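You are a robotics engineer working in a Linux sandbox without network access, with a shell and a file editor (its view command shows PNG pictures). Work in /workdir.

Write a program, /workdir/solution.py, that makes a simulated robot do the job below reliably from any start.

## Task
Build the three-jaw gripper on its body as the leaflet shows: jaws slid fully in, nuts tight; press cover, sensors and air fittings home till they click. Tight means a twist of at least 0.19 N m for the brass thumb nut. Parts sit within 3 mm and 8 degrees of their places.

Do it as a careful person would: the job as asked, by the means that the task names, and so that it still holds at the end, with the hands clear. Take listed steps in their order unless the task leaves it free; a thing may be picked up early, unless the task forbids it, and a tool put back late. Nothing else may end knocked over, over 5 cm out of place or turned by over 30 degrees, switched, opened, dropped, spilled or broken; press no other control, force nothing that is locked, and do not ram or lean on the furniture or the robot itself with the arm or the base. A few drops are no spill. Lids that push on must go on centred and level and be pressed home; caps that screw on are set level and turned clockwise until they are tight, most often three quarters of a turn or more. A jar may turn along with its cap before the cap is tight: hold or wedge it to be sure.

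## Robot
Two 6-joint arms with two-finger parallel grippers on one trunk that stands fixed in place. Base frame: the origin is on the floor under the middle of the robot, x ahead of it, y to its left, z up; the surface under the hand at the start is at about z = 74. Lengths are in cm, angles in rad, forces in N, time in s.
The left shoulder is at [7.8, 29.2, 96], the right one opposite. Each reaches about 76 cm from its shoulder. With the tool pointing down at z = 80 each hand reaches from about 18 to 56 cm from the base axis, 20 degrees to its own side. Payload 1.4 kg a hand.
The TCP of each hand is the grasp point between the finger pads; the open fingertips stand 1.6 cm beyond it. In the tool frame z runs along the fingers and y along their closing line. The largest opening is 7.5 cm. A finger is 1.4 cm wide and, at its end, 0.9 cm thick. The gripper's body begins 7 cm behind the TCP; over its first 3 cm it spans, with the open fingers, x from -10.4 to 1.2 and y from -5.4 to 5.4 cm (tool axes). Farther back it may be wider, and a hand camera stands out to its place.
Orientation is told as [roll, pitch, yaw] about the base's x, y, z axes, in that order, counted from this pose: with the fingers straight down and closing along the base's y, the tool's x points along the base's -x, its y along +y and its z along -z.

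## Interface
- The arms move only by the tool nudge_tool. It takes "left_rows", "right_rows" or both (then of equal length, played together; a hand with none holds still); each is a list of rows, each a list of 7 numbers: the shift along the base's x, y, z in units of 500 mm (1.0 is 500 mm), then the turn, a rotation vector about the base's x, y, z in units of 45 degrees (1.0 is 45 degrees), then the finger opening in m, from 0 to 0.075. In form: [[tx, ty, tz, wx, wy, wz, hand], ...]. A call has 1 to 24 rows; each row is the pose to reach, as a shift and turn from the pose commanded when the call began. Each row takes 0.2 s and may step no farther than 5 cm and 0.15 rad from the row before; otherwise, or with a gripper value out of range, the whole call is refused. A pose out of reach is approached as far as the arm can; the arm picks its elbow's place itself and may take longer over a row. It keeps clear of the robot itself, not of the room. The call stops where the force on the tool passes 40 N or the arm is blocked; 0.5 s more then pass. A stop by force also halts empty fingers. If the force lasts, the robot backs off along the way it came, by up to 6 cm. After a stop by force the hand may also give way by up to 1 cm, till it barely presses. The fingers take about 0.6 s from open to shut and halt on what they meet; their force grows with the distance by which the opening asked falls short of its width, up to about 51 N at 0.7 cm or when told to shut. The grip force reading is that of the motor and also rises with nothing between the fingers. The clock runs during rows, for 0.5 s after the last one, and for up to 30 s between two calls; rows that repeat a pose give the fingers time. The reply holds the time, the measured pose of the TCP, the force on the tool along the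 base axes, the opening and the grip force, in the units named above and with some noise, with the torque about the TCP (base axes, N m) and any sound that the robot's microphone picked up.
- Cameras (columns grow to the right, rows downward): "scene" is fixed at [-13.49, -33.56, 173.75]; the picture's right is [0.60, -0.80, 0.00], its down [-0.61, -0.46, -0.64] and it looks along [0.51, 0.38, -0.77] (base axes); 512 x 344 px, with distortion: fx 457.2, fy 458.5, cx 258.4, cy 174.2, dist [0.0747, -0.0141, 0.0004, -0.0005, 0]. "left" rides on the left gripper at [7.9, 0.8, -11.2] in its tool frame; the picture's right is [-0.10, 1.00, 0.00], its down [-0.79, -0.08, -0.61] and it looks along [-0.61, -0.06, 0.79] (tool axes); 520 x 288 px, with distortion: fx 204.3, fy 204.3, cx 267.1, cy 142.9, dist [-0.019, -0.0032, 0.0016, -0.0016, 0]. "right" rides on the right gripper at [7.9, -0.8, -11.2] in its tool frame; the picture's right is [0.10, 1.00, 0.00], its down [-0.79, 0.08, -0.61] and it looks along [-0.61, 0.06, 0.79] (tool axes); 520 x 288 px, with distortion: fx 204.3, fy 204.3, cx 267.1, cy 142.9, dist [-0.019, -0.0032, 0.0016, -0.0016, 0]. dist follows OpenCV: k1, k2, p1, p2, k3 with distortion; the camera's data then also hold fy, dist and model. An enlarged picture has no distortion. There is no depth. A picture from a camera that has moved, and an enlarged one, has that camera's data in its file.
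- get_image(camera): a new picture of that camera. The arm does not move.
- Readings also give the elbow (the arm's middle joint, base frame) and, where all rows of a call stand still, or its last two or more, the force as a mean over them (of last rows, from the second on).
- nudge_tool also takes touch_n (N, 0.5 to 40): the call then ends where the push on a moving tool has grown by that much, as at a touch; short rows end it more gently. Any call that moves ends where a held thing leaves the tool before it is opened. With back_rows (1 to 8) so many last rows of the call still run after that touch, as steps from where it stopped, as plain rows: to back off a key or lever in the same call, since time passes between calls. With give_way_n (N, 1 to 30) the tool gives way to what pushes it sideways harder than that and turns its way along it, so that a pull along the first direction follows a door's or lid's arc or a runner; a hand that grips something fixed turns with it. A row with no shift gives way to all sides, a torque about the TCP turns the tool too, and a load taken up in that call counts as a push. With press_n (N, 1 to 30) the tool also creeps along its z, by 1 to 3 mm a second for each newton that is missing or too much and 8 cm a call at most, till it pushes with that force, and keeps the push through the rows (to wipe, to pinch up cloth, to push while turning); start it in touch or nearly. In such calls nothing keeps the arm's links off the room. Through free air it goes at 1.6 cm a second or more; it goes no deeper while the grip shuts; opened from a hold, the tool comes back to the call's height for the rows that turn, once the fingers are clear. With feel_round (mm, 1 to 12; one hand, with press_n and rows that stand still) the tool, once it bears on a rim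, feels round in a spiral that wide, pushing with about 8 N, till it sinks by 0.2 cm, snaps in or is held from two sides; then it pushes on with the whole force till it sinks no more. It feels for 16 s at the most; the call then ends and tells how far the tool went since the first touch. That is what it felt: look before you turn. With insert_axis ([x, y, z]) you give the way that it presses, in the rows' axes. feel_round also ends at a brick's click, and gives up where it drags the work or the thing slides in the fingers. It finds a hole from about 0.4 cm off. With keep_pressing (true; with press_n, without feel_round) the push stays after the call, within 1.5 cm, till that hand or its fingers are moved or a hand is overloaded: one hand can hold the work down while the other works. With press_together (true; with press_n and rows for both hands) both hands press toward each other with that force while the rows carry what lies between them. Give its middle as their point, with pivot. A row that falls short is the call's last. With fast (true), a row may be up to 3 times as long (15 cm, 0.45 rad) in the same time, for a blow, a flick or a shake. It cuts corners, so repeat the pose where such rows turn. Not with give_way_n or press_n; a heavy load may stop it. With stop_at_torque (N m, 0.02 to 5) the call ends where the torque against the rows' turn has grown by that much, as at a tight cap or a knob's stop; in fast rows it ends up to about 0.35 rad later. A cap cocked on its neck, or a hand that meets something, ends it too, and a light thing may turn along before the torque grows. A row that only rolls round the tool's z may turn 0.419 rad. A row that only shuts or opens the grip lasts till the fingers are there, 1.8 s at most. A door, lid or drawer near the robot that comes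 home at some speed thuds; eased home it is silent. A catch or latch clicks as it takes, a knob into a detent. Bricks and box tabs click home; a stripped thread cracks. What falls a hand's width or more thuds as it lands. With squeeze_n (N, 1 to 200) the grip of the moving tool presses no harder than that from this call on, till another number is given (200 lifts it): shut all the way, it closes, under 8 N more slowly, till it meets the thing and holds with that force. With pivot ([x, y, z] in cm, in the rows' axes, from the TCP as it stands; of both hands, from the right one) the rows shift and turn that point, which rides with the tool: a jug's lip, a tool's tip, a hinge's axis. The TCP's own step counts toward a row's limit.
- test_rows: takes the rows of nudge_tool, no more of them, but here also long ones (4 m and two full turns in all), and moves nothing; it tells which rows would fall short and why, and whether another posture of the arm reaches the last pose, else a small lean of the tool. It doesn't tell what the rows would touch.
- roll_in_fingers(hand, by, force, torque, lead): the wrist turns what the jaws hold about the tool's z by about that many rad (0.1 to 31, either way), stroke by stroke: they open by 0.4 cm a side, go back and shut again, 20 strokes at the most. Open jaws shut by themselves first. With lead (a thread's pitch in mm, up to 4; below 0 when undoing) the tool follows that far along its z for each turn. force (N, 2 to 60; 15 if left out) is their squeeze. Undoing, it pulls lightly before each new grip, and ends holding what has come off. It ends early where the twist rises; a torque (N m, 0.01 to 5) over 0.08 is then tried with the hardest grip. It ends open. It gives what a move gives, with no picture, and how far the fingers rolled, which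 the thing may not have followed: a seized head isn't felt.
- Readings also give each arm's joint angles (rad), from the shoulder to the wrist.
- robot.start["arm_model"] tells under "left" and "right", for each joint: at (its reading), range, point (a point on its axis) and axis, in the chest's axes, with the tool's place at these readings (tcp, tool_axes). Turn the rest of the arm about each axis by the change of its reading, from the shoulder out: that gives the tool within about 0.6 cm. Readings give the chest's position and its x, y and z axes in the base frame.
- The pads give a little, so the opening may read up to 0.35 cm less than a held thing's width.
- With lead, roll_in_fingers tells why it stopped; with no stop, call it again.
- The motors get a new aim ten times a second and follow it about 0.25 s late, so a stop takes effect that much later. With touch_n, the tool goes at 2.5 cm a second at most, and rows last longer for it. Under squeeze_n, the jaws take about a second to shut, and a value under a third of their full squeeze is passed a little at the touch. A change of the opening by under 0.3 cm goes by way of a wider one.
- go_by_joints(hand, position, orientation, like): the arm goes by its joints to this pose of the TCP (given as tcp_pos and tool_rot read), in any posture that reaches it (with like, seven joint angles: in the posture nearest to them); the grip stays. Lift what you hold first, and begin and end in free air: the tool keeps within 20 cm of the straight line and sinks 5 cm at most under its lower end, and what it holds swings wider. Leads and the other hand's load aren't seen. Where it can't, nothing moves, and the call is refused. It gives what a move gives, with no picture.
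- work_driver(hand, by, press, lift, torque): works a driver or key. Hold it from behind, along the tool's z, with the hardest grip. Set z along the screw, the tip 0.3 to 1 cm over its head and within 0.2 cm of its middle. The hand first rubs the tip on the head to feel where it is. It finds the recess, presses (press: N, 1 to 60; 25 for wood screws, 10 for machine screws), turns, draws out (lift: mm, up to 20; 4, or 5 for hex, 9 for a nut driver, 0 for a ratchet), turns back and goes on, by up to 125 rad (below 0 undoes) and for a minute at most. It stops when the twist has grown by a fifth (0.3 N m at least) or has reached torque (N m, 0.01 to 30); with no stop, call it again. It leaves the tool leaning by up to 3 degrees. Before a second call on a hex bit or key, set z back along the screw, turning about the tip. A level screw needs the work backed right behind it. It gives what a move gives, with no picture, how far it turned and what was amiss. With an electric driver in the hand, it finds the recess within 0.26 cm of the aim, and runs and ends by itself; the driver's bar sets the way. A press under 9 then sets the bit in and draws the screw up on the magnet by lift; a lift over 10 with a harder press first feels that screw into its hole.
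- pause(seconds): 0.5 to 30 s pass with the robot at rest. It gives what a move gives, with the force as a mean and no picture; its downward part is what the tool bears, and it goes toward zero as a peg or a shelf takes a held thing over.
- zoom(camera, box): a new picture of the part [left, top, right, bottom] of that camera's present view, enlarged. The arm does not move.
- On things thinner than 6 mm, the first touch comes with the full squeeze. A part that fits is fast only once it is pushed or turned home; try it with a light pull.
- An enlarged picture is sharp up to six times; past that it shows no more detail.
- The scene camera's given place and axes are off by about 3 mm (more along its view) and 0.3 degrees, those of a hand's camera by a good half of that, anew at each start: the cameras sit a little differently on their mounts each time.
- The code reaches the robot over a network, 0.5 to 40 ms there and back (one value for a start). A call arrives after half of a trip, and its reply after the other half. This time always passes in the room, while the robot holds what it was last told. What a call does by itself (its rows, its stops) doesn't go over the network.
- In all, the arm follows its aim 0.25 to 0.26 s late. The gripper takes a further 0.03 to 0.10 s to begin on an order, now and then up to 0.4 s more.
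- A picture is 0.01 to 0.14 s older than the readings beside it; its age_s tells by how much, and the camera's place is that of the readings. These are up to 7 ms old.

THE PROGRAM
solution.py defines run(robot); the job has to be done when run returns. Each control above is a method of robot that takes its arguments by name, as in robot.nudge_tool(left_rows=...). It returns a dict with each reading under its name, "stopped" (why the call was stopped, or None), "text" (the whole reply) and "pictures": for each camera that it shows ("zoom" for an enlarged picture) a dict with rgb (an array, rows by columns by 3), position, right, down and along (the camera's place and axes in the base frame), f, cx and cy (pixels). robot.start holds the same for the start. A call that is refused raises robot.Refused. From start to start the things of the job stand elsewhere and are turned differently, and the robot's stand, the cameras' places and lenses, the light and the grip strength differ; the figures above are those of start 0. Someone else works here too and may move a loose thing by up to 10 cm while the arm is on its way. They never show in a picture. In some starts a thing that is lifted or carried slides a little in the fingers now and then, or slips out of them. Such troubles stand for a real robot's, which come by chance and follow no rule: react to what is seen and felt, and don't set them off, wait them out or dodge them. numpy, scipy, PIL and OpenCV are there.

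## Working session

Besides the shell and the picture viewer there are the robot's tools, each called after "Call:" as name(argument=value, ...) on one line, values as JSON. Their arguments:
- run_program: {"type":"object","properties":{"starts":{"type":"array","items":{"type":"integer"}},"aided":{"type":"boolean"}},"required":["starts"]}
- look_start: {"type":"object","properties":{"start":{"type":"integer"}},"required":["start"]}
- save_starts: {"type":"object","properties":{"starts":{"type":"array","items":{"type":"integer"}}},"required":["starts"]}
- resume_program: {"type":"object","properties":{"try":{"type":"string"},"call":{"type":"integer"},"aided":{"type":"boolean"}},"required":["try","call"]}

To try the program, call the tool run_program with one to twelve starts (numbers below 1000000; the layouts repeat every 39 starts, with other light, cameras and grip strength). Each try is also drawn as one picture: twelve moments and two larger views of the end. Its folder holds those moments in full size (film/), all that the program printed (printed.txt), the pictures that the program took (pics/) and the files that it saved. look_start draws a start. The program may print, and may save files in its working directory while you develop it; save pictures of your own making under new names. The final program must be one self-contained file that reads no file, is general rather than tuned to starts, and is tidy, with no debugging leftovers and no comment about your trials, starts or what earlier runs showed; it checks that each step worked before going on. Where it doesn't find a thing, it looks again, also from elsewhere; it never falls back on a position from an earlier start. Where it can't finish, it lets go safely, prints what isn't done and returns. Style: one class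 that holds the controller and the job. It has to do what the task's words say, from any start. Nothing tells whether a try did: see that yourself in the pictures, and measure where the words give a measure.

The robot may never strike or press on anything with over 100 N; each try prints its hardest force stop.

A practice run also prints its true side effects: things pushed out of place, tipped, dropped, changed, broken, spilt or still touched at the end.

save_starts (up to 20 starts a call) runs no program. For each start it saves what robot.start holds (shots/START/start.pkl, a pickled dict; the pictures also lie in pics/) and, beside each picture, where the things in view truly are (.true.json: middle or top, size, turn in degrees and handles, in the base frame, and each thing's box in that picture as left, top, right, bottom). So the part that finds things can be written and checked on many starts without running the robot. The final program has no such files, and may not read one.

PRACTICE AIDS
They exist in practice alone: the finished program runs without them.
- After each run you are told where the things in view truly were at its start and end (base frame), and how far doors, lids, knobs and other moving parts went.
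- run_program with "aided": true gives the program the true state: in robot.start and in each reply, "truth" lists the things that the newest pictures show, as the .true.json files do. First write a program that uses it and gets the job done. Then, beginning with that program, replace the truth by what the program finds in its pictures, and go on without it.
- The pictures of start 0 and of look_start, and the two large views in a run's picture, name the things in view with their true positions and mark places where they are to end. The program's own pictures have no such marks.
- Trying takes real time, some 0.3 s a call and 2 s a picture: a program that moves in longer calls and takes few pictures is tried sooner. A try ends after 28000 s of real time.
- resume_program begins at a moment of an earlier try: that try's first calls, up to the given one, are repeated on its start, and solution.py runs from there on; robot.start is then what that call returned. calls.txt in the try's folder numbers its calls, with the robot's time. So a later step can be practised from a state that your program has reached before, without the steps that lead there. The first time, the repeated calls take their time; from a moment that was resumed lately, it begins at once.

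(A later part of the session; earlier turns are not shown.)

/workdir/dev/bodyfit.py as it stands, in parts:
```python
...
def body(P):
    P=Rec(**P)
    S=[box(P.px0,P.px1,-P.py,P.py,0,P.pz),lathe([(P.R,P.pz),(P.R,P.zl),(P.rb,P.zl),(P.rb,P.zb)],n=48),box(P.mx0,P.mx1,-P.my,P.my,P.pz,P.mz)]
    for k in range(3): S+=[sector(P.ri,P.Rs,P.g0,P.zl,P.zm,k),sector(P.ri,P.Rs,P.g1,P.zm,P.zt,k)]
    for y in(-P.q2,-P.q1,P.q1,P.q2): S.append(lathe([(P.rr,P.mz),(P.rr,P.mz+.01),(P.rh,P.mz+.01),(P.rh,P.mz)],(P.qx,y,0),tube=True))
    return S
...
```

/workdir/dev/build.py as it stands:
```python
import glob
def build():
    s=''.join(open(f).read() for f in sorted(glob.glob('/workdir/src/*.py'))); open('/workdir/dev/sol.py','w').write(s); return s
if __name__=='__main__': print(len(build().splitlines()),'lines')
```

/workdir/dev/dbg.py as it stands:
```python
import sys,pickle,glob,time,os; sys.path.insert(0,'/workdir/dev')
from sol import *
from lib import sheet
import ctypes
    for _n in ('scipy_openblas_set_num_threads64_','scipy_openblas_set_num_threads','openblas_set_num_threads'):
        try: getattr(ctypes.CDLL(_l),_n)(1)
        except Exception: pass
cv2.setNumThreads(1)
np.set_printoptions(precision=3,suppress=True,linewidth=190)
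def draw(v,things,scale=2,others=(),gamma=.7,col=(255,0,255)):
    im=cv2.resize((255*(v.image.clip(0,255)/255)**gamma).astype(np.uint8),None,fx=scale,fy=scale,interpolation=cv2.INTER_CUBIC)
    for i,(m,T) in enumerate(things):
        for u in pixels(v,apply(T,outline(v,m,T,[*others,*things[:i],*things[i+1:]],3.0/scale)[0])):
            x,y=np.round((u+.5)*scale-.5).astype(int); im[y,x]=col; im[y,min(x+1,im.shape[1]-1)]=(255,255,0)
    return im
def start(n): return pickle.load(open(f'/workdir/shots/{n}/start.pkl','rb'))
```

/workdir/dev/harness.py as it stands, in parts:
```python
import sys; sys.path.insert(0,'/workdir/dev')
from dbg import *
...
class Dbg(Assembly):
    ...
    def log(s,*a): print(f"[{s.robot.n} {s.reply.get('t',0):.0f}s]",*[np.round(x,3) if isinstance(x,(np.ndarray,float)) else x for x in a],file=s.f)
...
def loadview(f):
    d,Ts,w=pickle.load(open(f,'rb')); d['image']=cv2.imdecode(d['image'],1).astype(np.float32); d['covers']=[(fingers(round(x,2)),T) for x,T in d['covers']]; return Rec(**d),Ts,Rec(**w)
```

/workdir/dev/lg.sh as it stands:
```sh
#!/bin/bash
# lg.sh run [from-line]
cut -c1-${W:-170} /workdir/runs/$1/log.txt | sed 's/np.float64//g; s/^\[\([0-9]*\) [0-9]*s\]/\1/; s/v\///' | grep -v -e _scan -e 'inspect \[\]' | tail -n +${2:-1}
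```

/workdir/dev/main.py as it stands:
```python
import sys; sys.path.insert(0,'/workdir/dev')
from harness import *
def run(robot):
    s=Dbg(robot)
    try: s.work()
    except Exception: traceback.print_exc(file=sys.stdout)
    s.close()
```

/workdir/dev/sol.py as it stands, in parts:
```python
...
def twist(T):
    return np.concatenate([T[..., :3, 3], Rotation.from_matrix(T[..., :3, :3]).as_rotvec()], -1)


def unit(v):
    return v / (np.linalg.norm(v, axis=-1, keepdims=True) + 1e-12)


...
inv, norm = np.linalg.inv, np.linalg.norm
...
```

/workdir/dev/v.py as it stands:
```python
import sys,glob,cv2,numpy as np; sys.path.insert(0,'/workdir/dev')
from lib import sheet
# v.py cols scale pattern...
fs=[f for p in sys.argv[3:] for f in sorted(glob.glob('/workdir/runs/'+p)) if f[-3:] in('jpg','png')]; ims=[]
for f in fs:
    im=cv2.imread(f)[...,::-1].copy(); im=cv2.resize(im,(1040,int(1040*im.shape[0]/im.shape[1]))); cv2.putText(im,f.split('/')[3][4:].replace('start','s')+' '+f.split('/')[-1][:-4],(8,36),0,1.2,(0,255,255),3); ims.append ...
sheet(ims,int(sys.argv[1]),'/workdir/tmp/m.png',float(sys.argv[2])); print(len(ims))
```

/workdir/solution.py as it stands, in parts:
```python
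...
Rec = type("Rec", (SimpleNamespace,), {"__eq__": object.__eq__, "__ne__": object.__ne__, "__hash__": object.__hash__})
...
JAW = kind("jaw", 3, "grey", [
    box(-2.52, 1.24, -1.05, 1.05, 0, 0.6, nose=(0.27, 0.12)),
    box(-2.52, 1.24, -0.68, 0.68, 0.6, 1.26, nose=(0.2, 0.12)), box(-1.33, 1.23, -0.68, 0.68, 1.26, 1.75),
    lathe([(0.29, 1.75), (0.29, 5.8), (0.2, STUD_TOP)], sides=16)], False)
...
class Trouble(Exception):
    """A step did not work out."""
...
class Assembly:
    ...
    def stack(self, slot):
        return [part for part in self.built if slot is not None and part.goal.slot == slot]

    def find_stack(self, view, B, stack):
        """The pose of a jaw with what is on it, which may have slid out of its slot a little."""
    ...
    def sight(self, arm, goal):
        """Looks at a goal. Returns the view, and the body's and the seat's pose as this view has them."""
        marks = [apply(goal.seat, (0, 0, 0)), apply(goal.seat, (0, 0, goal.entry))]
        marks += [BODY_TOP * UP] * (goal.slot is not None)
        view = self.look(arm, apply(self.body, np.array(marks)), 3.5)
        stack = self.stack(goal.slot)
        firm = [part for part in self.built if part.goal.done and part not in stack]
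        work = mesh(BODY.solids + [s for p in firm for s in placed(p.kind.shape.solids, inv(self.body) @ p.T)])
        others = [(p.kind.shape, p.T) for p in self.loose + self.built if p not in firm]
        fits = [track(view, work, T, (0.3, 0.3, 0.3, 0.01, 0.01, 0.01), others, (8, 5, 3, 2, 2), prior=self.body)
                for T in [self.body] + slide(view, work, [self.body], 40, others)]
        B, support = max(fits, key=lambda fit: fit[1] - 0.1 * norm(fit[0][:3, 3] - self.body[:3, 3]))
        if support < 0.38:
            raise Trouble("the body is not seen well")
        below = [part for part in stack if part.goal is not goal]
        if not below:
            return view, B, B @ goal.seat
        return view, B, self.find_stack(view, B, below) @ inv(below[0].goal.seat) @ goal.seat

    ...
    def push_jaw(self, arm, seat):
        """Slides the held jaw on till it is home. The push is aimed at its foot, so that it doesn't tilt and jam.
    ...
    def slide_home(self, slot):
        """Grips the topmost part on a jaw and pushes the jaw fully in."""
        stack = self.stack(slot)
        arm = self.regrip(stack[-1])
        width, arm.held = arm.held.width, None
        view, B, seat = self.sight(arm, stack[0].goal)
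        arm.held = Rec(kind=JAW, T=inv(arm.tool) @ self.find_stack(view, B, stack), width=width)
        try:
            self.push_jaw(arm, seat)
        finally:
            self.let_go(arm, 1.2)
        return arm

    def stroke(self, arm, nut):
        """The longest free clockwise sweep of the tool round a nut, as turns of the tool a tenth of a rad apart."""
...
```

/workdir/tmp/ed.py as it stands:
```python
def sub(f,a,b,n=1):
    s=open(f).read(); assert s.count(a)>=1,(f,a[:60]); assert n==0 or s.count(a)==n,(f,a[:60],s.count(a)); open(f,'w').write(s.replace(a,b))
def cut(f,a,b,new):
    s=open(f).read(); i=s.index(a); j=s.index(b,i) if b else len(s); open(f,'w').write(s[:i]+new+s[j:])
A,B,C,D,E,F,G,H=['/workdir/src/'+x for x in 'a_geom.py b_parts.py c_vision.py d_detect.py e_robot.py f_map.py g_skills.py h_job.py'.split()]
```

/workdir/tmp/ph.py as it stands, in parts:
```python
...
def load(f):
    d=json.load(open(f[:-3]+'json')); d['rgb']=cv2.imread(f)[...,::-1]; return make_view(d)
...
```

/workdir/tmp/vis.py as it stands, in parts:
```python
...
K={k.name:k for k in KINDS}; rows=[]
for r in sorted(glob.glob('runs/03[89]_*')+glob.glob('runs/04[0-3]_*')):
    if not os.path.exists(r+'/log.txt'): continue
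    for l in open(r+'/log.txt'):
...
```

View /workdir/tmp/m.png

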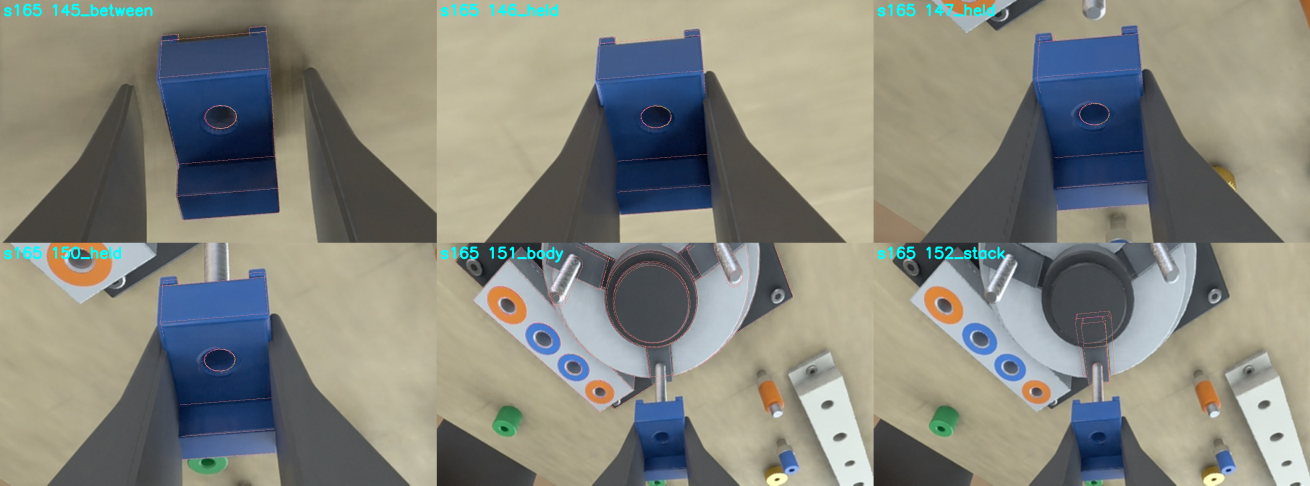

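```bash
cd /workdir; cat > tmp/bs.py <<'E'
import sys,re,glob; sys.path.insert(0,'/workdir/dev')
from harness import *
def nums(s): return np.array([float(x) for x in re.findall(r'-?\d+\.\d*(?:e-?\d+)?',s)])
kind=sys.argv[1]; out=[]
for r in sorted(glob.glob('runs/03[89]_*')+glob.glob('runs/04[0-36]_*')):
    if not os.path.exists(r+'/log.txt'): continue
    cur=None
    for l in open(r+'/log.txt'):
        w=l.split()
        if len(w)<3: continue
        if w[2]=='gripped': cur=dict(r=r[5:],pitch=float(w[-1]),hand=w[4],dips=[],n=w[0][1:]) if w[3]==kind else None
        if not cur: continue
        if '_held' in w[2]: cur['held']=nums(l[l.rindex('['):]); cur['hs']=float(w[3]); cur['hf']=r+'/'+w[2]+'.pkl'
        if '_stack' in w[2] and not cur.get('end'): cur['stack']=nums(l[l.rindex('['):]); cur['sf']=r+'/'+w[2]+'.pkl'
        if w[2]=='dip': cur['dips'].append(nums(l[l.rindex('['):]))
        if w[2]=='probe': cur['probe']=nums(l[l.rindex('['):])
        if w[2]=='lower' and not cur.get('end'): cur['end']='in'; cur['lower']=nums(l[l.rindex('['):]); out.append(cur); cur=None
        elif w[2]=='TROUBLE' and cur['dips']: cur['end']='FAIL'; out.append(cur); cur=None
for c in out:
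    v,Ts,w=loadview(c['sf']); hv,hT,_=loadview(c['hf'])
    ray=Ts[0][:3,:3].T@unit(hT[0][:3,3]-hv.T[:3,3]); c['ray']=ray
    c['slot']=int(round(twist(inv(w.body)@Ts[0])[5]/2.094))%3
pickle.dump(out,open(f'tmp/bs_{kind}.pkl','wb'))
print(len(out),np.bincount([len(c['dips']) for c in out]))
for c in sorted(out,key=lambda c:-len(c['dips']))[:28]:
    print(c['r'],c['n'],c['end'],len(c['dips']),'slot',c['slot'],'ray',np.round(c['ray'],2),'sunk',c['dips'][0][-1],'probe',c.get('probe'),'held',c['held'],'stack',c['stack'][0])
E
python3 tmp/bs.py block
```

```text
142 [ 0 80 14 14  3  4  2  7  2  3  0  1  2  1  3  0  1  1  1  1  0  0  0  1  0  0  0  0  1]
046_start182 530 FAIL 28 slot 0 ray [ 0.88  0.06 -0.47] sunk -0.111 probe [ 0.109 -0.11  -0.184] held [0.023 0.054 1.023] stack 0.423
038_start75 484 in 23 slot 0 ray [ 0.89  0.04 -0.45] sunk -0.292 probe [-0.13  -0.103 -1.792] held [0.133 0.037 0.888] stack 0.526
046_start127 466 in 19 slot 0 ray [ 0.96 -0.03 -0.28] sunk -0.006 probe [ 0.186  0.042 -1.697] held [ 0.124 -0.005  0.907] stack 0.108
046_start165 330 FAIL 18 slot 2 ray [ 0.69 -0.04 -0.73] sunk -0.385 probe [-0.033  0.011 -0.439] held [-0.298 -0.026  1.432] stack 0.205
038_start71 502 in 17 slot 0 ray [ 0.85 -0.03 -0.53] sunk -0.111 probe [ 0.113  0.068 -1.416] held [ 0.015 -0.023  0.882] stack 0.117
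043_start137 403 in 16 slot 0 ray [ 0.82 -0.07 -0.56] sunk -0.163 probe [ 0.222  0.1   -1.685] held [-0.024 -0.016  0.983] stack 0.099
038_start75 338 in 14 slot 2 ray [-0.88 -0.04 -0.48] sunk -0.25 probe [ 0.065 -0.158 -1.423] held [-0.407 -0.015  1.459] stack 0.078
043_start140 439 in 14 slot 0 ray [ 0.76 -0.02 -0.65] sunk -0.156 probe [ 0.173  0.019 -1.401] held [-0.105 -0.023  1.198] stack 0.017
043_start145 429 in 14 slot 2 ray [-0.87  0.06 -0.49] sunk -0.164 probe [-0.306 -0.203 -1.594] held [-0.039  0.     1.305] stack 0.033
046_start162 344 in 13 slot 0 ray [ 0.82 -0.05 -0.57] sunk -0.177 probe [ 0.084  0.161 -1.506] held [-0.187 -0.019  1.104] stack 0.192
039_start84 344 in 12 slot 0 ray [ 0.83 -0.03 -0.55] sunk -0.14 probe [-0.057 -0.053 -1.186] held [-0.195 -0.023  1.079] stack 0.18
039_start90 347 in 12 slot 0 ray [ 0.76 -0.05 -0.65] sunk -0.229 probe [-0.     0.05  -1.567] held [-0.129 -0.     0.982] stack -0.014
043_start147 479 in 11 slot 1 ray [ 0.63  0.06 -0.78] sunk -0.347 probe [ 0.416  0.226 -1.56 ] held [-0.25   0.023  1.491] stack 0.027
038_start44 445 in 9 slot 0 ray [ 0.87 -0.01 -0.49] sunk -0.165 probe [-0.048  0.06  -1.562] held [-0.153 -0.023  1.407] stack 0.442
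039_start78 351 in 9 slot 0 ray [ 0.83 -0.04 -0.55] sunk -0.077 probe [-0.084  0.007 -1.369] held [ 0.045 -0.003  0.797] stack 0.066
039_start90 395 in 9 slot 2 ray [ 0.7  -0.06 -0.72] sunk -0.333 probe [-0.012 -0.154 -1.414] held [-0.16  -0.002  1.002] stack 0.484
038_start65 621 in 8 slot 0 ray [ 0.87  0.04 -0.48] sunk -0.285 probe [ 0.19   0.118 -1.371] held [0.064 0.027 0.986] stack 0.167
043_start137 460 in 8 slot 2 ray [ 0.6  -0.07 -0.79] sunk -0.106 probe [ 0.127 -0.145 -1.497] held [ 0.082 -0.002  0.977] stack 0.294
039_start66 502 in 7 slot 0 ray [ 0.76  0.07 -0.64] sunk -0.14 probe [ 0.119 -0.043 -1.537] held [-0.162 -0.005  0.986] stack -0.025
039_start82 368 in 7 slot 0 ray [ 0.68 -0.04 -0.73] sunk -0.221 probe [ 0.168  0.028 -1.438] held [ 0.083 -0.022  0.885] stack 0.023
043_start134 364 in 7 slot 2 ray [ 0.7  -0.05 -0.71] sunk -0.282 probe [ 0.249 -0.057 -1.362] held [-0.232 -0.045  1.169] stack 0.119
043_start140 350 in 7 slot 2 ray [-0.7  -0.04 -0.71] sunk -0.296 probe [-0.222 -0.064 -1.487] held [-0.186  0.018  1.416] stack 0.154
043_start147 365 in 7 slot 2 ray [ 0.92 -0.06 -0.37] sunk -0.015 probe [-0.223 -0.117 -1.24 ] held [ 0.083 -0.011  1.009] stack 0.628
046_start167 338 in 7 slot 0 ray [ 0.78 -0.04 -0.62] sunk -0.193 probe [ 0.296 -0.007 -1.394] held [-0.082 -0.025  1.024] stack -0.044
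046_start182 461 in 7 slot 2 ray [-0.75 -0.04 -0.66] sunk -0.314 probe [-0.231 -0.082 -1.573] held [-0.211  0.011  1.498] stack 0.168
038_start49 385 in 6 slot 0 ray [ 0.96 -0.02 -0.29] sunk -0.06 probe [ 0.028 -0.061 -1.092] held [-0.115 -0.01   1.029] stack 0.145
046_start162 479 in 6 slot 2 ray [-0.89 -0.06 -0.46] sunk -0.247 probe [-0.151 -0.014 -1.506] held [-0.352 -0.019  1.213] stack 0.135
039_start78 449 in 5 slot 2 ray [-0.83 -0.02 -0.56] sunk -0.241 probe [ 0.006 -0.102 -1.487] held [-0.453  0.024  1.377] stack 0.101
```

```bash
cd /workdir; cat > tmp/bs2.py <<'E'
import pickle,numpy as np,sys
out=[c for c in pickle.load(open(f'tmp/bs_{sys.argv[1]}.pkl','rb')) if c['end']=='in']
A=[]
for c in out:
    r=c['ray']; u=r[:2]/np.linalg.norm(r[:2]); n=np.array([-u[1],u[0]]); p=c['probe'][:2]; l=c['lower'][:2]
    fails=[d[-1] for d in c['dips'][:-1]]
    A.append((p@u,p@n,l@u,l@n,np.median(fails) if fails else np.nan,-r[2],u[0],c['hand']=='left',len(c['dips']),c['dips'][-1][-1],c['held'][2],c['stack'][0]))
A=np.array(A,float); np.set_printoptions(precision=3,suppress=True)
for name,m in (('all',A[:,8]>0),('first',A[:,8]==1),('later',A[:,8]>1),('>4',A[:,8]>4),('outward',A[:,6]>0.7),('inward',A[:,6]<-0.7),('side',abs(A[:,6])<0.7),('left',A[:,7]>0),('right',A[:,7]==0),('low',A[:,5]<0.55),('high',A[:,5]>0.7)):
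    if m.any(): print(name,m.sum(),'mean',A[m,:4].mean(0),'sd',A[m,:4].std(0),'sunk',np.nanmean(A[m,4]).round(2),'dips',A[m,8].mean().round(1))
m=~np.isnan(A[:,4]); X=np.c_[np.ones(m.sum()),-(A[m,4]+0.08)*np.sqrt(1-A[m,5]**2)/np.maximum(A[m,5],0.35)]
print(np.linalg.lstsq(X,A[m,0],rcond=None)[0], np.linalg.lstsq(X,A[m,2],rcond=None)[0])
print('last dip sunk',np.percentile(A[:,9],[5,25,50,75,95]))
E
python3 tmp/bs2.py block; python3 tmp/bs.py sleeve | head -4; python3 tmp/bs2.py sleeve; grep -n "hole\|0.34" src/b_parts.py | head
```

```text
all 140 mean [-0.006 -0.027  0.001 -0.057] sd [0.147 0.102 0.116 0.099] sunk -0.19 dips 3.2
first 80 mean [-0.068 -0.055 -0.011 -0.057] sd [0.111 0.097 0.098 0.089] sunk nan dips 1.0
later 60 mean [ 0.076  0.01   0.016 -0.057] sd [0.148 0.097 0.136 0.111] sunk -0.19 dips 6.2
>4 29 mean [ 0.12   0.028  0.021 -0.051] sd [0.151 0.094 0.15  0.116] sunk -0.19 dips 10.0
outward 64 mean [ 0.069 -0.023  0.005 -0.065] sd [0.134 0.078 0.132 0.099] sunk -0.17 dips 4.8
inward 76 mean [-0.07  -0.031 -0.002 -0.051] sd [0.124 0.119 0.102 0.099] sunk -0.24 dips 1.9
left 106 mean [-0.002 -0.057  0.007 -0.096] sd [0.145 0.089 0.114 0.074] sunk -0.18 dips 3.0
right 34 mean [-0.018  0.067 -0.017  0.063] sd [0.149 0.08  0.123 0.067] sunk -0.23 dips 3.8
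low 34 mean [-0.082 -0.02  -0.111 -0.049] sd [0.146 0.105 0.118 0.115] sunk -0.18 dips 4.5
high 63 mean [ 0.034 -0.05   0.06  -0.069] sd [0.135 0.099 0.084 0.082] sunk -0.22 dips 2.2
[ 0.104 -0.191] [ 0.031 -0.102]
last dip sunk [-0.877 -0.796 -0.73  -0.636 -0.352]
131 [  0 123   8]
038_start49 530 in 2 slot 1 ray [ 0.57 -0.68 -0.46] sunk -0.288 probe [-0.029  0.133 -1.427] held [-0.054  0.003  1.022] stack 0.483
039_start87 487 in 2 slot 2 ray [-0.83 -0.06 -0.55] sunk -0.262 probe [ 0.135 -0.011 -1.31 ] held [-0.112  0.001  0.953] stack 0.098
043_start136 527 in 2 slot 2 ray [-0.84  0.01 -0.54] sunk -0.302 probe [ 0.145 -0.046 -1.306] held [-0.018  0.004  0.961] stack 0.201
all 131 mean [-0.111  0.018 -0.086  0.02 ] sd [0.085 0.075 0.089 0.089] sunk -0.26 dips 1.1
first 123 mean [-0.111  0.016 -0.083  0.019] sd [0.085 0.076 0.087 0.084] sunk nan dips 1.0
later 8 mean [-0.115  0.058 -0.125  0.027] sd [0.097 0.04  0.108 0.15 ] sunk -0.26 dips 2.0
outward 52 mean [-0.091  0.025 -0.139  0.024] sd [0.074 0.066 0.059 0.077] sunk -0.22 dips 1.1
inward 65 mean [-0.14   0.007 -0.045  0.024] sd [0.071 0.085 0.073 0.098] sunk -0.28 dips 1.0
side 14 mean [-0.052  0.047 -0.077 -0.017] sd [0.125 0.039 0.137 0.082] sunk -0.29 dips 1.2
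left 45 mean [-0.099 -0.039 -0.049 -0.054] sd [0.081 0.073 0.078 0.068] sunk -0.33 dips 1.0
right 86 mean [-0.118  0.048 -0.105  0.058] sd [0.087 0.056 0.089 0.073] sunk -0.25 dips 1.1
low 54 mean [-0.127  0.023 -0.132  0.041] sd [0.09  0.071 0.072 0.099] sunk -0.25 dips 1.1
high 17 mean [-0.031  0.021  0.067  0.017] sd [0.1   0.056 0.052 0.064] sunk -0.33 dips 1.1
[-0.048 -0.218] [-0.047 -0.254]
last dip sunk [-0.833 -0.76  -0.718 -0.637 -0.4  ]
45:    lathe([(0.34, 1.36), (0.34, 1.365), (0.33, 1.365), (0.33, 1.36)], "blue", sides=16, tube=True)], False)/workdir/tmp/bs2.py:10: RuntimeWarning: Mean of empty slice
  if m.any(): print(name,m.sum(),'mean',A[m,:4].mean(0),'sd',A[m,:4].std(0),'sunk',np.nanmean(A[m,4]).round(2),'dips',A[m,8].mean().round(1))
/workdir/tmp/bs2.py:10: RuntimeWarning: Mean of empty slice
  if m.any(): print(name,m.sum(),'mean',A[m,:4].mean(0),'sd',A[m,:4].std(0),'sunk',np.nanmean(A[m,4]).round(2),'dips',A[m,8].mean().round(1))
```

```bash
cd /workdir; W=150 dev/lg.sh 046_start127 | grep -v "reach" > tmp/l.txt; grep -n TROUBLE tmp/l.txt; n=$(grep -n "TROUBLE the jaw cannot" tmp/l.txt | head -1 | cut -d: -f1); sed -n "$((n-4)),$((n+62))p" tmp/l.txt
```

```text
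131:251 TROUBLE the jaw cannot be gripped as planned
145:297 TROUBLE the fingers did not close on the jaw
195:382 TROUBLE the left arm was stopped: stopped in row 2 (left hand): the arm was blocked (hand on something outside); the commanded pose is now 
293:526 TROUBLE the left arm does not get through
590:1158 TROUBLE the nut has been moved
244 109_body 0.74 [ 0.093 -0.154  0.07  -0.009 -0.003 -0.003]
244 110_done jaw 0.587 [-0.074  0.04  -0.14  -0.021  0.006 -0.004]
244 plan jaw ((2.7355140856691365), 'left', array([73.069, 38.064, 73.737]), array([58.072, -5.089, 78.274]))
251 112_inspect [('jaw', 0, 0.5)]
251 TROUBLE the jaw cannot be gripped as planned
255 plan jaw ((5.357649040657927), 'left', array([71.308, 38.339, 73.796]), array([36.453, 12.453, 74.   ]))
260 115_inspect [('jaw', 0, 0.65)]
265 116_between 0.797 [0.025 0.028 0.231] [-0.012 -0.009  0.015]
269 117_between 0.672 [ 0.017 -0.109  0.018] [-0.003  0.001  0.002]
270 gripped jaw left 0.42 0.6 pitch 47.466
272 118_held 0.761 0.727 [-0.128  0.018  0.05   0.001 -0.001  0.028] [-0.067  0.018  1.006]
272 bring 0.281 [36.453 12.453 74.   ]
279 set down [-0.026 -0.01   0.089] [-0.7  0.   4.6]
282 plan jaw ((1.199372569201793), 'right', array([36.453, 12.453, 74.   ]), array([58.072, -5.089, 78.274]))
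289 123_inspect [('jaw', 0, 0.45)]
293 124_between 0.67 [-0.424 -0.64   0.114] [ 0.009 -0.014  0.   ]
296 125_between 0.741 [ 0.105 -0.054  0.395] [ 0.005 -0.    -0.042]
297 gripped jaw right 1.32 0.6 pitch 35.395
297 TROUBLE the fingers did not close on the jaw
301 plan jaw ((1.7958270436290646), 'right', array([36.728, 13.45 , 73.708]), array([58.072, -5.089, 78.274]))
310 132_inspect [('jaw', 0, 0.73)]
315 133_between 0.726 [-0.119 -0.088  0.072] [ 0.005  0.008 -0.002]
318 134_between 0.727 [-0.058  0.049  0.079] [-0.    -0.     0.005]
319 gripped jaw right 0.43 0.6 pitch 36.347
321 135_held 0.764 0.755 [ 0.226  0.029 -0.146  0.001 -0.002 -0.014] [0.007 0.029 1.41 ]
321 bring 0.495 [58.072 -5.089 78.274]
324 136_held 0.753 0.759 [-0.217 -0.013  0.163  0.002 -0.001  0.018] [0.086 0.015 1.151]
325 137_body 0.66 [ 0.011 -0.066 -0.108  0.001  0.002 -0.003]
327 138_held 0.782 0.8 [-0.036 -0.004  0.004  0.001 -0.001 -0.017] [0.113 0.012 1.127]
328 139_body 0.605 [-0.06   0.025 -0.04   0.005 -0.001  0.004]
330 land 3.605 [ 3.616 -0.166 -0.234] 0.17
331 hop 0.17 [ 3.742  0.046 -0.066]
332 hop 0.17 [ 3.656  0.095 -0.102]
333 shove (-4, 0, -2.5) [ 1.821  0.288 -0.143] [-0.004  0.057  0.014]
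334 140_held 0.833 0.864 [ 0.372 -0.016 -0.233  0.001 -0.001  0.029] [-0.05  -0.003  1.534]
335 push [ 0.238  0.507 -0.219] [0.013 0.011 0.016]
336 push [ 0.147  0.527 -0.266] [ 0.011 -0.005  0.01 ]
337 push [ 0.16   0.514 -0.255] [ 0.01  -0.009  0.01 ]
338 push [ 0.122  0.499 -0.276] [ 0.008 -0.011  0.005]
339 push [ 0.144  0.506 -0.267] [ 0.006 -0.009  0.008]
340 push [ 0.149  0.513 -0.247] [ 0.008 -0.008  0.009]
341 push [ 0.129  0.522 -0.266] [ 0.008 -0.008  0.009]
342 push [ 0.15   0.532 -0.237] [ 0.008 -0.008  0.009]
347 141_body 0.718 [-0.115  0.045  0.04  -0.    -0.002  0.002]
347 142_done jaw 0.733 [ 0.084 -0.023 -0.1   -0.013 -0.    -0.014]
347 STEP DONE jaw
347 shut in block inf inf
347 plan cover ((3.519440247869942), 'left', array([67.293, 19.114, 73.835]), array([54.232, -5.072, 79.64 ]))
354 144_inspect [('cover', 0, 0.73)]
359 145_between 0.662 [-0.082  0.16  -0.033] [-0.001  0.008 -0.011]
364 146_between 0.529 [ 0.022 -0.164  0.085] [ 0.    -0.001 -0.009]
365 gripped cover left 4.45 4.6 pitch 44.896
367 147_held 0.601 0.599 [ 0.004  0.007  0.083 -0.004  0.002  0.005] [-0.061  0.007  0.871]
367 bring 1.292 [54.232 -5.072 79.64 ]
370 148_held 0.704 0.699 [ 0.003  0.019 -0.001 -0.    -0.    -0.046] [-0.062  0.027  0.875]
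371 149_body 0.663 [-0.175  0.052 -0.001 -0.003  0.008 -0.007]
373 150_held 0.675 0.669 [-0.029  0.013  0.006 -0.     0.    -0.013] [-0.046  0.04   0.85 ]
374 151_body 0.671 [-0.049  0.062  0.005 -0.005  0.005 -0.007]
375 dip (0, 0) [-0.     0.    -0.012  0.076 -0.692]
376 probe [-0.103 -0.01  -1.014]
377 press 4 [-0.135  0.025  0.037]
378 press 7 [-0.27  -0.041 -0.054]
379 press 10 [-0.241  0.123 -0.162]
380 SHORT t: 495.4
left_tcp_pos: [52.88, -5.3, 82.63]
left_tool_rot: [-0.016, -0.86, -0.665]
left_ft_force: [0.9, -0.5, 0.5]
```

```bash
cd /workdir; sed -n 192,215p tmp/l.txt; echo ...; sed -n 284,300p tmp/l.txt; echo ...; sed -n 582,596p tmp/l.txt; python3 dev/v.py 3 0.42 '046_start127/v/12[3-5]_*' '046_start127/v/15[1-4]_*'
```

```text
left_tool_rot: [-0.016, -0.86, -0.665]
left_ft_force: [0.9, -0.5, 0.5]
left_
382 TROUBLE the left arm was stopped: stopped in row 2 (left hand): the arm was blocked (hand on something outside); the commanded pose is now 
382 bring 0.369 [42. 12. 74.]
387 set down [-0.081  0.009  0.055] [-1.3  0.9  5.9]
390 plan cover ((3.2761542379979463), 'right', array([42., 12., 74.]), array([54.232, -5.072, 79.64 ]))
397 154_inspect [('cover', 0, 0.73)]
401 155_between 0.681 [ 0.081 -0.06  -0.122] [-0.007  0.005  0.001]
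404 156_between 0.64 [ 0.055 -0.007  0.079] [ 0.001  0.    -0.003]
405 gripped cover right 4.44 4.6 pitch 45.019
407 157_held 0.635 0.63 [-0.01   0.018  0.006 -0.002  0.    -0.036] [-0.014  0.018  1.202]
407 bring 0.786 [54.232 -5.072 79.64 ]
410 158_held 0.628 0.629 [-0.005  0.005 -0.001 -0.     0.001 -0.008] [-0.009  0.023  1.199]
411 159_body 0.611 [-0.018 -0.101 -0.04   0.004  0.003 -0.008]
413 160_held 0.583 0.579 [-0.009 -0.014  0.002  0.001  0.     0.033] [-0.004  0.009  1.191]
414 161_body 0.637 [-0.074  0.075 -0.05   0.007  0.007  0.013]
415 dip (0, 0) [-0.    -0.    -0.087  0.15  -0.759]
416 probe [-0.063  0.019 -1.068]
417 HEARD snap
417 press 4 [-0.102 -0.012 -0.108]
421 162_body 0.615 [-0.028 -0.032  0.02   0.01  -0.004  0.003]
421 163_done cover 0.578 [-0.009  0.003  0.082  0.032 -0.015  0.   ]
421 STEP DONE cover
...
514 by edges block 0.774
514 199_inspect [('block', -1, 0.77)]
518 200_between 0.795 [ 0.205 -0.017 -0.226] [-0.001 -0.01   0.022]
521 201_between 0.795 [ 0.092 -0.219  0.158] [ 0.001  0.005 -0.015]
522 gripped block left 2.13 2.2 pitch 48.284
524 202_held 0.816 0.798 [ 0.072  0.002 -0.003 -0.002 -0.003 -0.018] [-0.349  0.002  1.266]
524 bring 0.754 [34.49  4.   74.  ]
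525 SHORT , approached as far as the arm can: row 16 (row 16: the arm would meet the robot's body; short by 0.9 cm and 0.0 rad)
ri
526 TROUBLE the left arm does not get through
526 bring 0.407 [46.346 28.346 74.   ]
531 set down [ 0.033 -0.019 -0.116] [-0.8  0.7  3.1]
532 set down [ 0.1    0.107 -0.142] [-4.5  0.7  7.9]
535 plan block ((4.195811970083065), 'left', array([46.346, 28.346, 74.   ]), array([34.346,  4.346, 74.   ]))
541 206_inspect [('block', 0, 0.8)]
545 207_between 0.702 [-0.027 -0.14  -0.013] [ 0.012 -0.003 -0.015]
548 208_between 0.703 [-0.029  0.066  0.05 ] [-0.002 -0.     0.002]
...
1140 twist 4 0.566 0.406
1141 twist 5 0.616 0.456
1147 408_body 0.772 [-0.033  0.09   0.061  0.007  0.003  0.002]
1147 409_stack 0.751 [ 0.069 -0.041  0.002  0.003  0.001 -0.016]
1147 410_done nut 0.949 [ 0.067  0.006 -0.024  0.002 -0.001  0.   ]
1147 plan nut ((1.6919238196650608), 'right', array([ 69.692, -35.729,  73.602]), array([58.072, -5.089, 83.904]))
1153 413_inspect [('nut', 0, 0.72)]
1158 414_between 0.279 [0.188 0.082 0.106] [ 0.004 -0.012  0.003]
1158 TROUBLE the nut has been moved
1163 415_inspect [('nut', 0, 0.77)]
1163 plan nut ((1.6281998042397596), 'right', array([ 69.093, -35.469,  73.799]), array([58.072, -5.089, 83.904]))
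1169 419_inspect [('nut', 0, 0.74)]
1174 420_between 0.585 [ 0.088  0.276 -0.104] [ 0.007 -0.016  0.001]
1178 421_between 0.55 [0.046 0.1   0.078] [ 0.003 -0.001  0.02 ]
1179 gripped nut right 2.38 2.4 pitch 40.912
7
```

View /workdir/tmp/m.png

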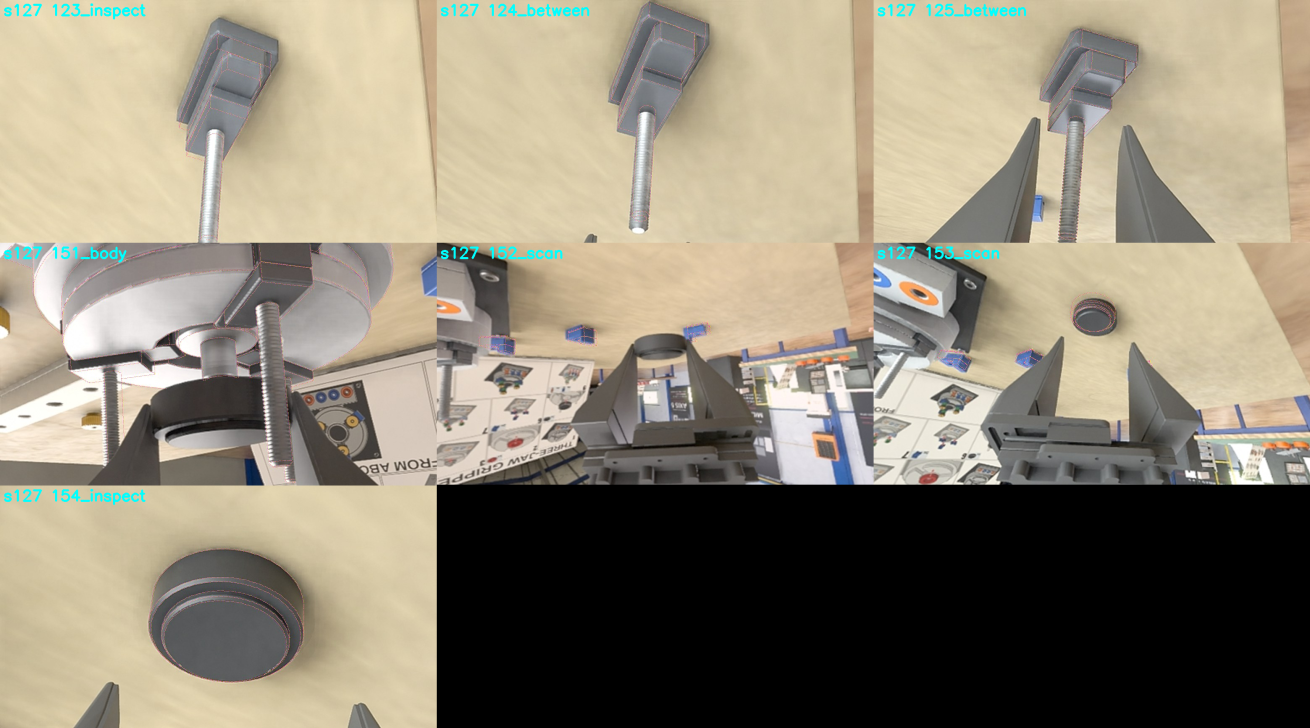

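```bash
cd /workdir; W=150 dev/lg.sh 046_start182 | grep -v "reach" > tmp/l.txt; grep -n TROUBLE tmp/l.txt; for p in "did not close on the piston" "body is not seen"; do n=$(grep -n "TROUBLE.*$p" tmp/l.txt | head -1 | cut -d: -f1); sed -n "$((n-7)),$((n+16))p" tmp/l.txt; echo ...; done;  W=150 dev/lg.sh 046_start157 | grep -v "reach" > tmp/l2.txt; n=$(grep -n "TROUBLE" tmp/l2.txt | head -1 | cut -d: -f1); sed -n "$((n-14)),$((n+10))p" tmp/l2.txt
```

```text
70:135 TROUBLE the fingers did not close on the piston
136:256 TROUBLE the jaw cannot be gripped as planned
139:265 TROUBLE the jaw cannot be gripped as planned
330:588 TROUBLE the block does not go in
728:1430 TROUBLE the body is not seen well
736:1446 TROUBLE the body is not seen well
120 060_done ring 0.708 [-0.006  0.031 -0.028 -0.014 -0.028 -0.   ]
120 STEP DONE ring
120 plan piston ((2.1908523917774905), 'right', array([45.392,  8.502, 73.84 ]), array([ 54.012, -10.065,  77.55 ]))
127 062_inspect [('piston', 0, 0.52)]
131 063_between 0.498 [ 0.204 -0.114 -0.102] [-0.005 -0.004  0.015]
134 064_between 0.533 [0.009 0.037 0.063] [ 0.001 -0.    -0.004]
135 gripped piston right 2.62 1.18 pitch 23.602
135 TROUBLE the fingers did not close on the piston
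139 plan piston ((2.8393551483143646), 'right', array([45.964,  8.428, 73.871]), array([ 54.012, -10.065,  77.55 ]))
144 067_inspect [('piston', 0, 0.51)]
148 068_between 0.532 [-0.014 -0.072 -0.01 ] [-0.008  0.008 -0.017]
152 069_between 0.475 [ 0.066 -0.004  0.104] [ 0.    -0.    -0.013]
153 gripped piston right 1.08 1.18 pitch 30.566
155 070_held 0.508 0.558 [ 0.337 -0.014 -0.281 -0.002  0.001 -0.028] [-0.306 -0.014  1.475]
155 bring 0.531 [ 54.012 -10.065  77.55 ]
158 071_held 0.518 0.519 [ 0.041  0.016 -0.029 -0.001  0.003 -0.058] [-0.327  0.002  1.521]
159 072_body 0.576 [-0.016 -0.127  0.029  0.001  0.009 -0.003]
161 073_held 0.513 0.508 [ 0.017  0.002 -0.012 -0.     0.002 -0.015] [-0.336  0.004  1.541]
162 074_body 0.616 [-0.004 -0.011  0.002 -0.     0.005 -0.001]
163 dip (0, 0) [-0.    -0.     0.091 -0.003 -0.342]
164 probe [ 0.133 -0.046 -1.351]
165 lower [ 0.242 -0.005 -0.134]
169 075_body 0.587 [ 0.035 -0.152 -0.002 -0.001  0.006 -0.004]
169 076_done piston 0.469 [ 0.041 -0.028 -0.01  -0.016  0.009 -0.   ]
...
1421 485_body 0.527 [ 0.094 -0.214  0.102  0.005 -0.008 -0.003]
1421 486_stack 0.657 [ 0.265 -0.01  -0.008 -0.001 -0.    -0.001]
1421 487_done nut 0.705 [ 0.022  0.063 -0.047 -0.008  0.02   0.   ]
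1425 488_between 0.528 [ 0.208 -0.102 -0.04 ] [ 0.008 -0.018  0.012]
1428 489_between 0.572 [-0.007 -0.01   0.043] [0.    0.002 0.008]
1429 gripped nut right 2.36 2.4 pitch 34.832
1430 490_body 0.378 [-0.023 -0.062  0.036  0.011  0.001 -0.003]
1430 TROUBLE the body is not seen well
1437 492_body 0.555 [-0.018  0.072 -0.014 -0.002  0.006  0.002]
1437 493_stack 0.679 [ 0.201 -0.014 -0.004 -0.    -0.     0.01 ]
1437 494_done nut 0.776 [-0.109 -0.034  0.044 -0.021  0.018 -0.   ]
1441 495_between 0.492 [ 0.126 -0.046 -0.103] [ 0.02  -0.015 -0.002]
1444 496_between 0.586 [0.019 0.022 0.029] [ 0.     0.001 -0.004]
1445 gripped nut right 2.35 2.4 pitch 34.407
1446 497_body 0.362 [-0.019 -0.024  0.02   0.011  0.002 -0.001]
1446 TROUBLE the body is not seen well
1453 499_body 0.567 [ 0.001  0.042 -0.054 -0.005  0.004  0.007]
1453 500_stack 0.692 [ 0.176 -0.053 -0.011  0.    -0.     0.005]
1453 501_done nut 0.802 [-0.039 -0.011 -0.012 -0.013  0.018 -0.   ]
1453 STEP DONE nut
1453 plan fitting ((0.6433240344202632), 'right', array([ 53.448, -26.713,  73.967]), array([ 46.016, -11.329,  75.94 ]))
1460 505_inspect [('fitting', 0, 0.63)]
1464 506_between 0.634 [ 0.033  0.037 -0.111] [ 0.     0.004 -0.021]
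1467 507_between 0.591 [ 0.103 -0.011 -0.029] [ 0.001 -0.001 -0.011]
...
146 076_inspect [('sensor', 0, 0.7)]
150 077_between 0.721 [-0.011 -0.026 -0.088] [ 0.001 -0.     0.   ]
153 078_between 0.706 [ 0.035 -0.095  0.098] [-0.001 -0.    -0.   ]
154 gripped ring left 3.75 3.9 pitch 24.048
156 079_held 0.708 0.702 [ 0.001 -0.005  0.008  0.    -0.    -0.076] [-0.182 -0.005  0.906]
156 bring 1.169 [44.094  9.971 79.2  ]
159 080_held 0.699 0.693 [ 0.001 -0.03  -0.002 -0.     0.    -0.049] [-0.182 -0.034  0.908]
160 081_body 0.76 [-0.047 -0.148  0.004 -0.005 -0.    -0.002]
162 082_held 0.716 0.713 [-0.006  0.03   0.004  0.     0.     0.087] [-0.178 -0.004  0.902]
163 083_body 0.78 [ 0.047  0.005 -0.029 -0.001 -0.001  0.   ]
164 dip (0, 0) [-0.     0.    -0.056  0.14  -0.487]
165 probe [-0.115  0.056 -0.508]
169 084_body 0.806 [ 0.09   0.048  0.042 -0.004 -0.001  0.002]
169 085_done ring 0.722 [ 0.015  0.164  0.265  0.001 -0.032  0.   ]
169 TROUBLE the ring cannot be gripped again
178 089_body 0.842 [-0.066 -0.051 -0.058  0.005  0.002  0.001]
178 090_done ring 0.8 [ 0.031 -0.048  0.044 -0.018 -0.029  0.   ]
178 STEP DONE ring
178 plan piston ((1.0670455505238585), 'left', array([50.108, 23.613, 74.003]), array([44.094,  9.971, 77.55 ]))
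183 092_inspect [('piston', 0, 0.67)]
187 093_between 0.695 [ 0.013 -0.02   0.14 ] [ 0.01   0.011 -0.004]
190 094_between 0.744 [-0.006 -0.127 -0.078] [0.001 0.002 0.006]
191 gripped piston left 1.09 1.18 pitch 5.533
193 095_held 0.723 0.734 [ 0.028 -0.023 -0.05   0.002  0.     0.014] [-0.18  -0.023  1.271]
193 bring 0.42 [44.094  9.971 77.55 ]
```

```bash
cd /workdir; for r in runs/03[89]_* runs/04[0-36]_*; do [ -f $r/log.txt ] && grep "_body 0" $r/log.txt | grep "\[ *-\?[0-9]\." | sed "s|^|${r#runs/} |"; done | awk '{print $5, $0}' | sort -n | head -14 | cut -c1-150; python3 dev/v.py 2 0.55 '046_start182/v/48[59]_*' '046_start182/v/490_*' '046_start182/v/063_*'
```

```text
0.362 046_start182 [1446 2269s] v/497_body 0.362 [-0.019 -0.024  0.02   0.011  0.002 -0.001]
0.378 046_start182 [1430 2250s] v/490_body 0.378 [-0.023 -0.062  0.036  0.011  0.001 -0.003]
0.387 038_start71 [1001 1350s] v/417_body 0.387 [-0.006  0.065 -0.024  0.009  0.002  0.002]
0.388 046_start182 [1599 2465s] v/559_body 0.388 [-0.097 -0.11   0.051  0.007  0.003  0.002]
0.389 038_start71 [971 1313s] v/401_body 0.389 [ 0.011  0.067 -0.026  0.01   0.003  0.001]
0.393 038_start71 [1047 1408s] v/441_body 0.393 [-0.098  0.114  0.066  0.011  0.008  0.009]
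0.393 038_start71 [986 1332s] v/409_body 0.393 [-0.02   0.065 -0.014  0.01   0.004  0.002]
0.393 043_start146 [723 1000s] v/293_body 0.393 [-0.078  0.054  0.106 -0.004  0.     0.002]
0.399 038_start71 [1031 1386s] v/433_body 0.399 [-0.022  0.082  0.016  0.011  0.001  0.002]
0.402 038_start71 [1016 1368s] v/425_body 0.402 [ 0.015  0.053 -0.014  0.008  0.003  0.003]
0.404 038_start71 [1063 1429s] v/449_body 0.404 [-0.004  0.065 -0.008  0.009  0.003  0.001]
0.423 046_start182 [627 883s] v/226_body 0.423 [ 0.001  0.017 -0.013  0.011  0.005 -0.004]
0.424 043_start146 [591 737s] v/260_body 0.424 [ 0.048 -0.052  0.1    0.001 -0.005  0.004]
0.429 038_start77 [601 747s] v/262_body 0.429 [-0.071  0.146  0.143  0.004  0.007  0.006]
4
```

View /workdir/tmp/m.png

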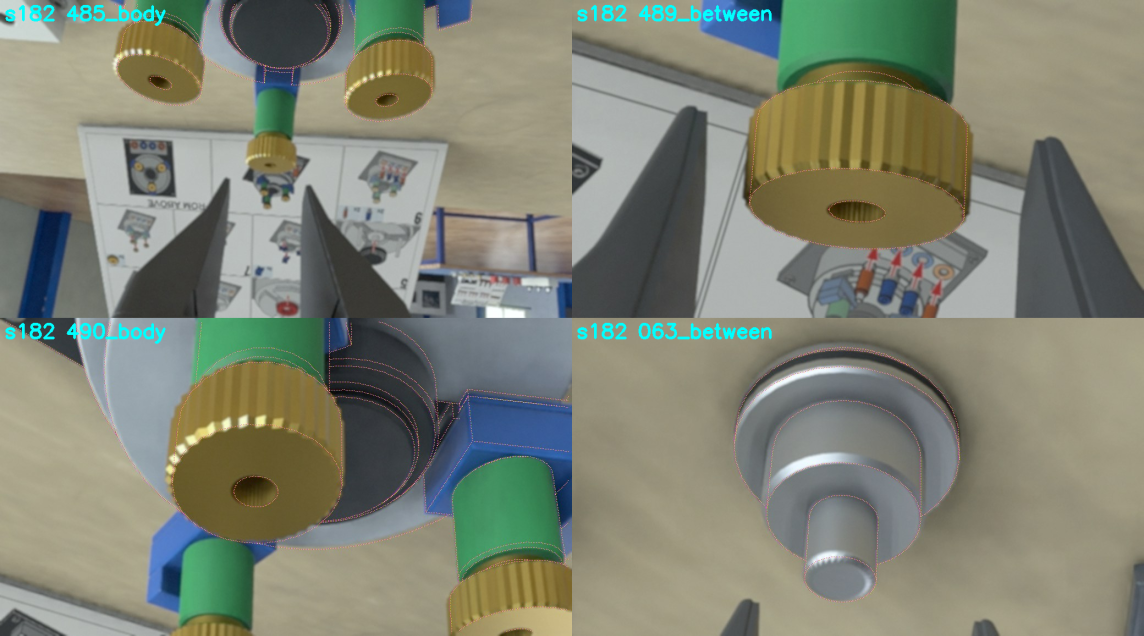

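```bash
cd /workdir; cat > tmp/p55.py <<'E'
from ed import *
sub(G,'''        if support < 0.38:
            raise Trouble("the body is not seen well")''','''        if support < 0.25 + 0.3 * min(norm(B[:3, 3] - self.body[:3, 3]), 0.45):
            raise Trouble("the body is not seen well")''')
sub(G,'''        view, B, seat = self.sight(arm, stack[0].goal)
        arm.held = Rec(kind=JAW, T=inv(arm.tool) @ self.find_stack(view, B, stack), width=width)
        try:
            self.push_jaw(arm, seat)
        finally:
''','''        try:
            view, B, seat = self.sight(arm, stack[0].goal)
            arm.held = Rec(kind=JAW, T=inv(arm.tool) @ self.find_stack(view, B, stack), width=width)
            self.push_jaw(arm, seat)
        except self.faults:
            arm.shunned.append(arm.tool)
            raise
        finally:
''')
E
cd tmp; python3 p55.py; cd ..; python3 dev/build.py; cat runs/04[36]_*/log.txt | grep HEARD | awk '{print $4,$5}' | sort | uniq -c; for r in runs/046_*; do grep -c "gripped nut" $r/log.txt; done | tr '\n' ' '; cp dev/main.py solution.py
```

```text
2087 lines
    120 snap 
60 33 45 33 33 45 35 34 34 38 33 56 
```

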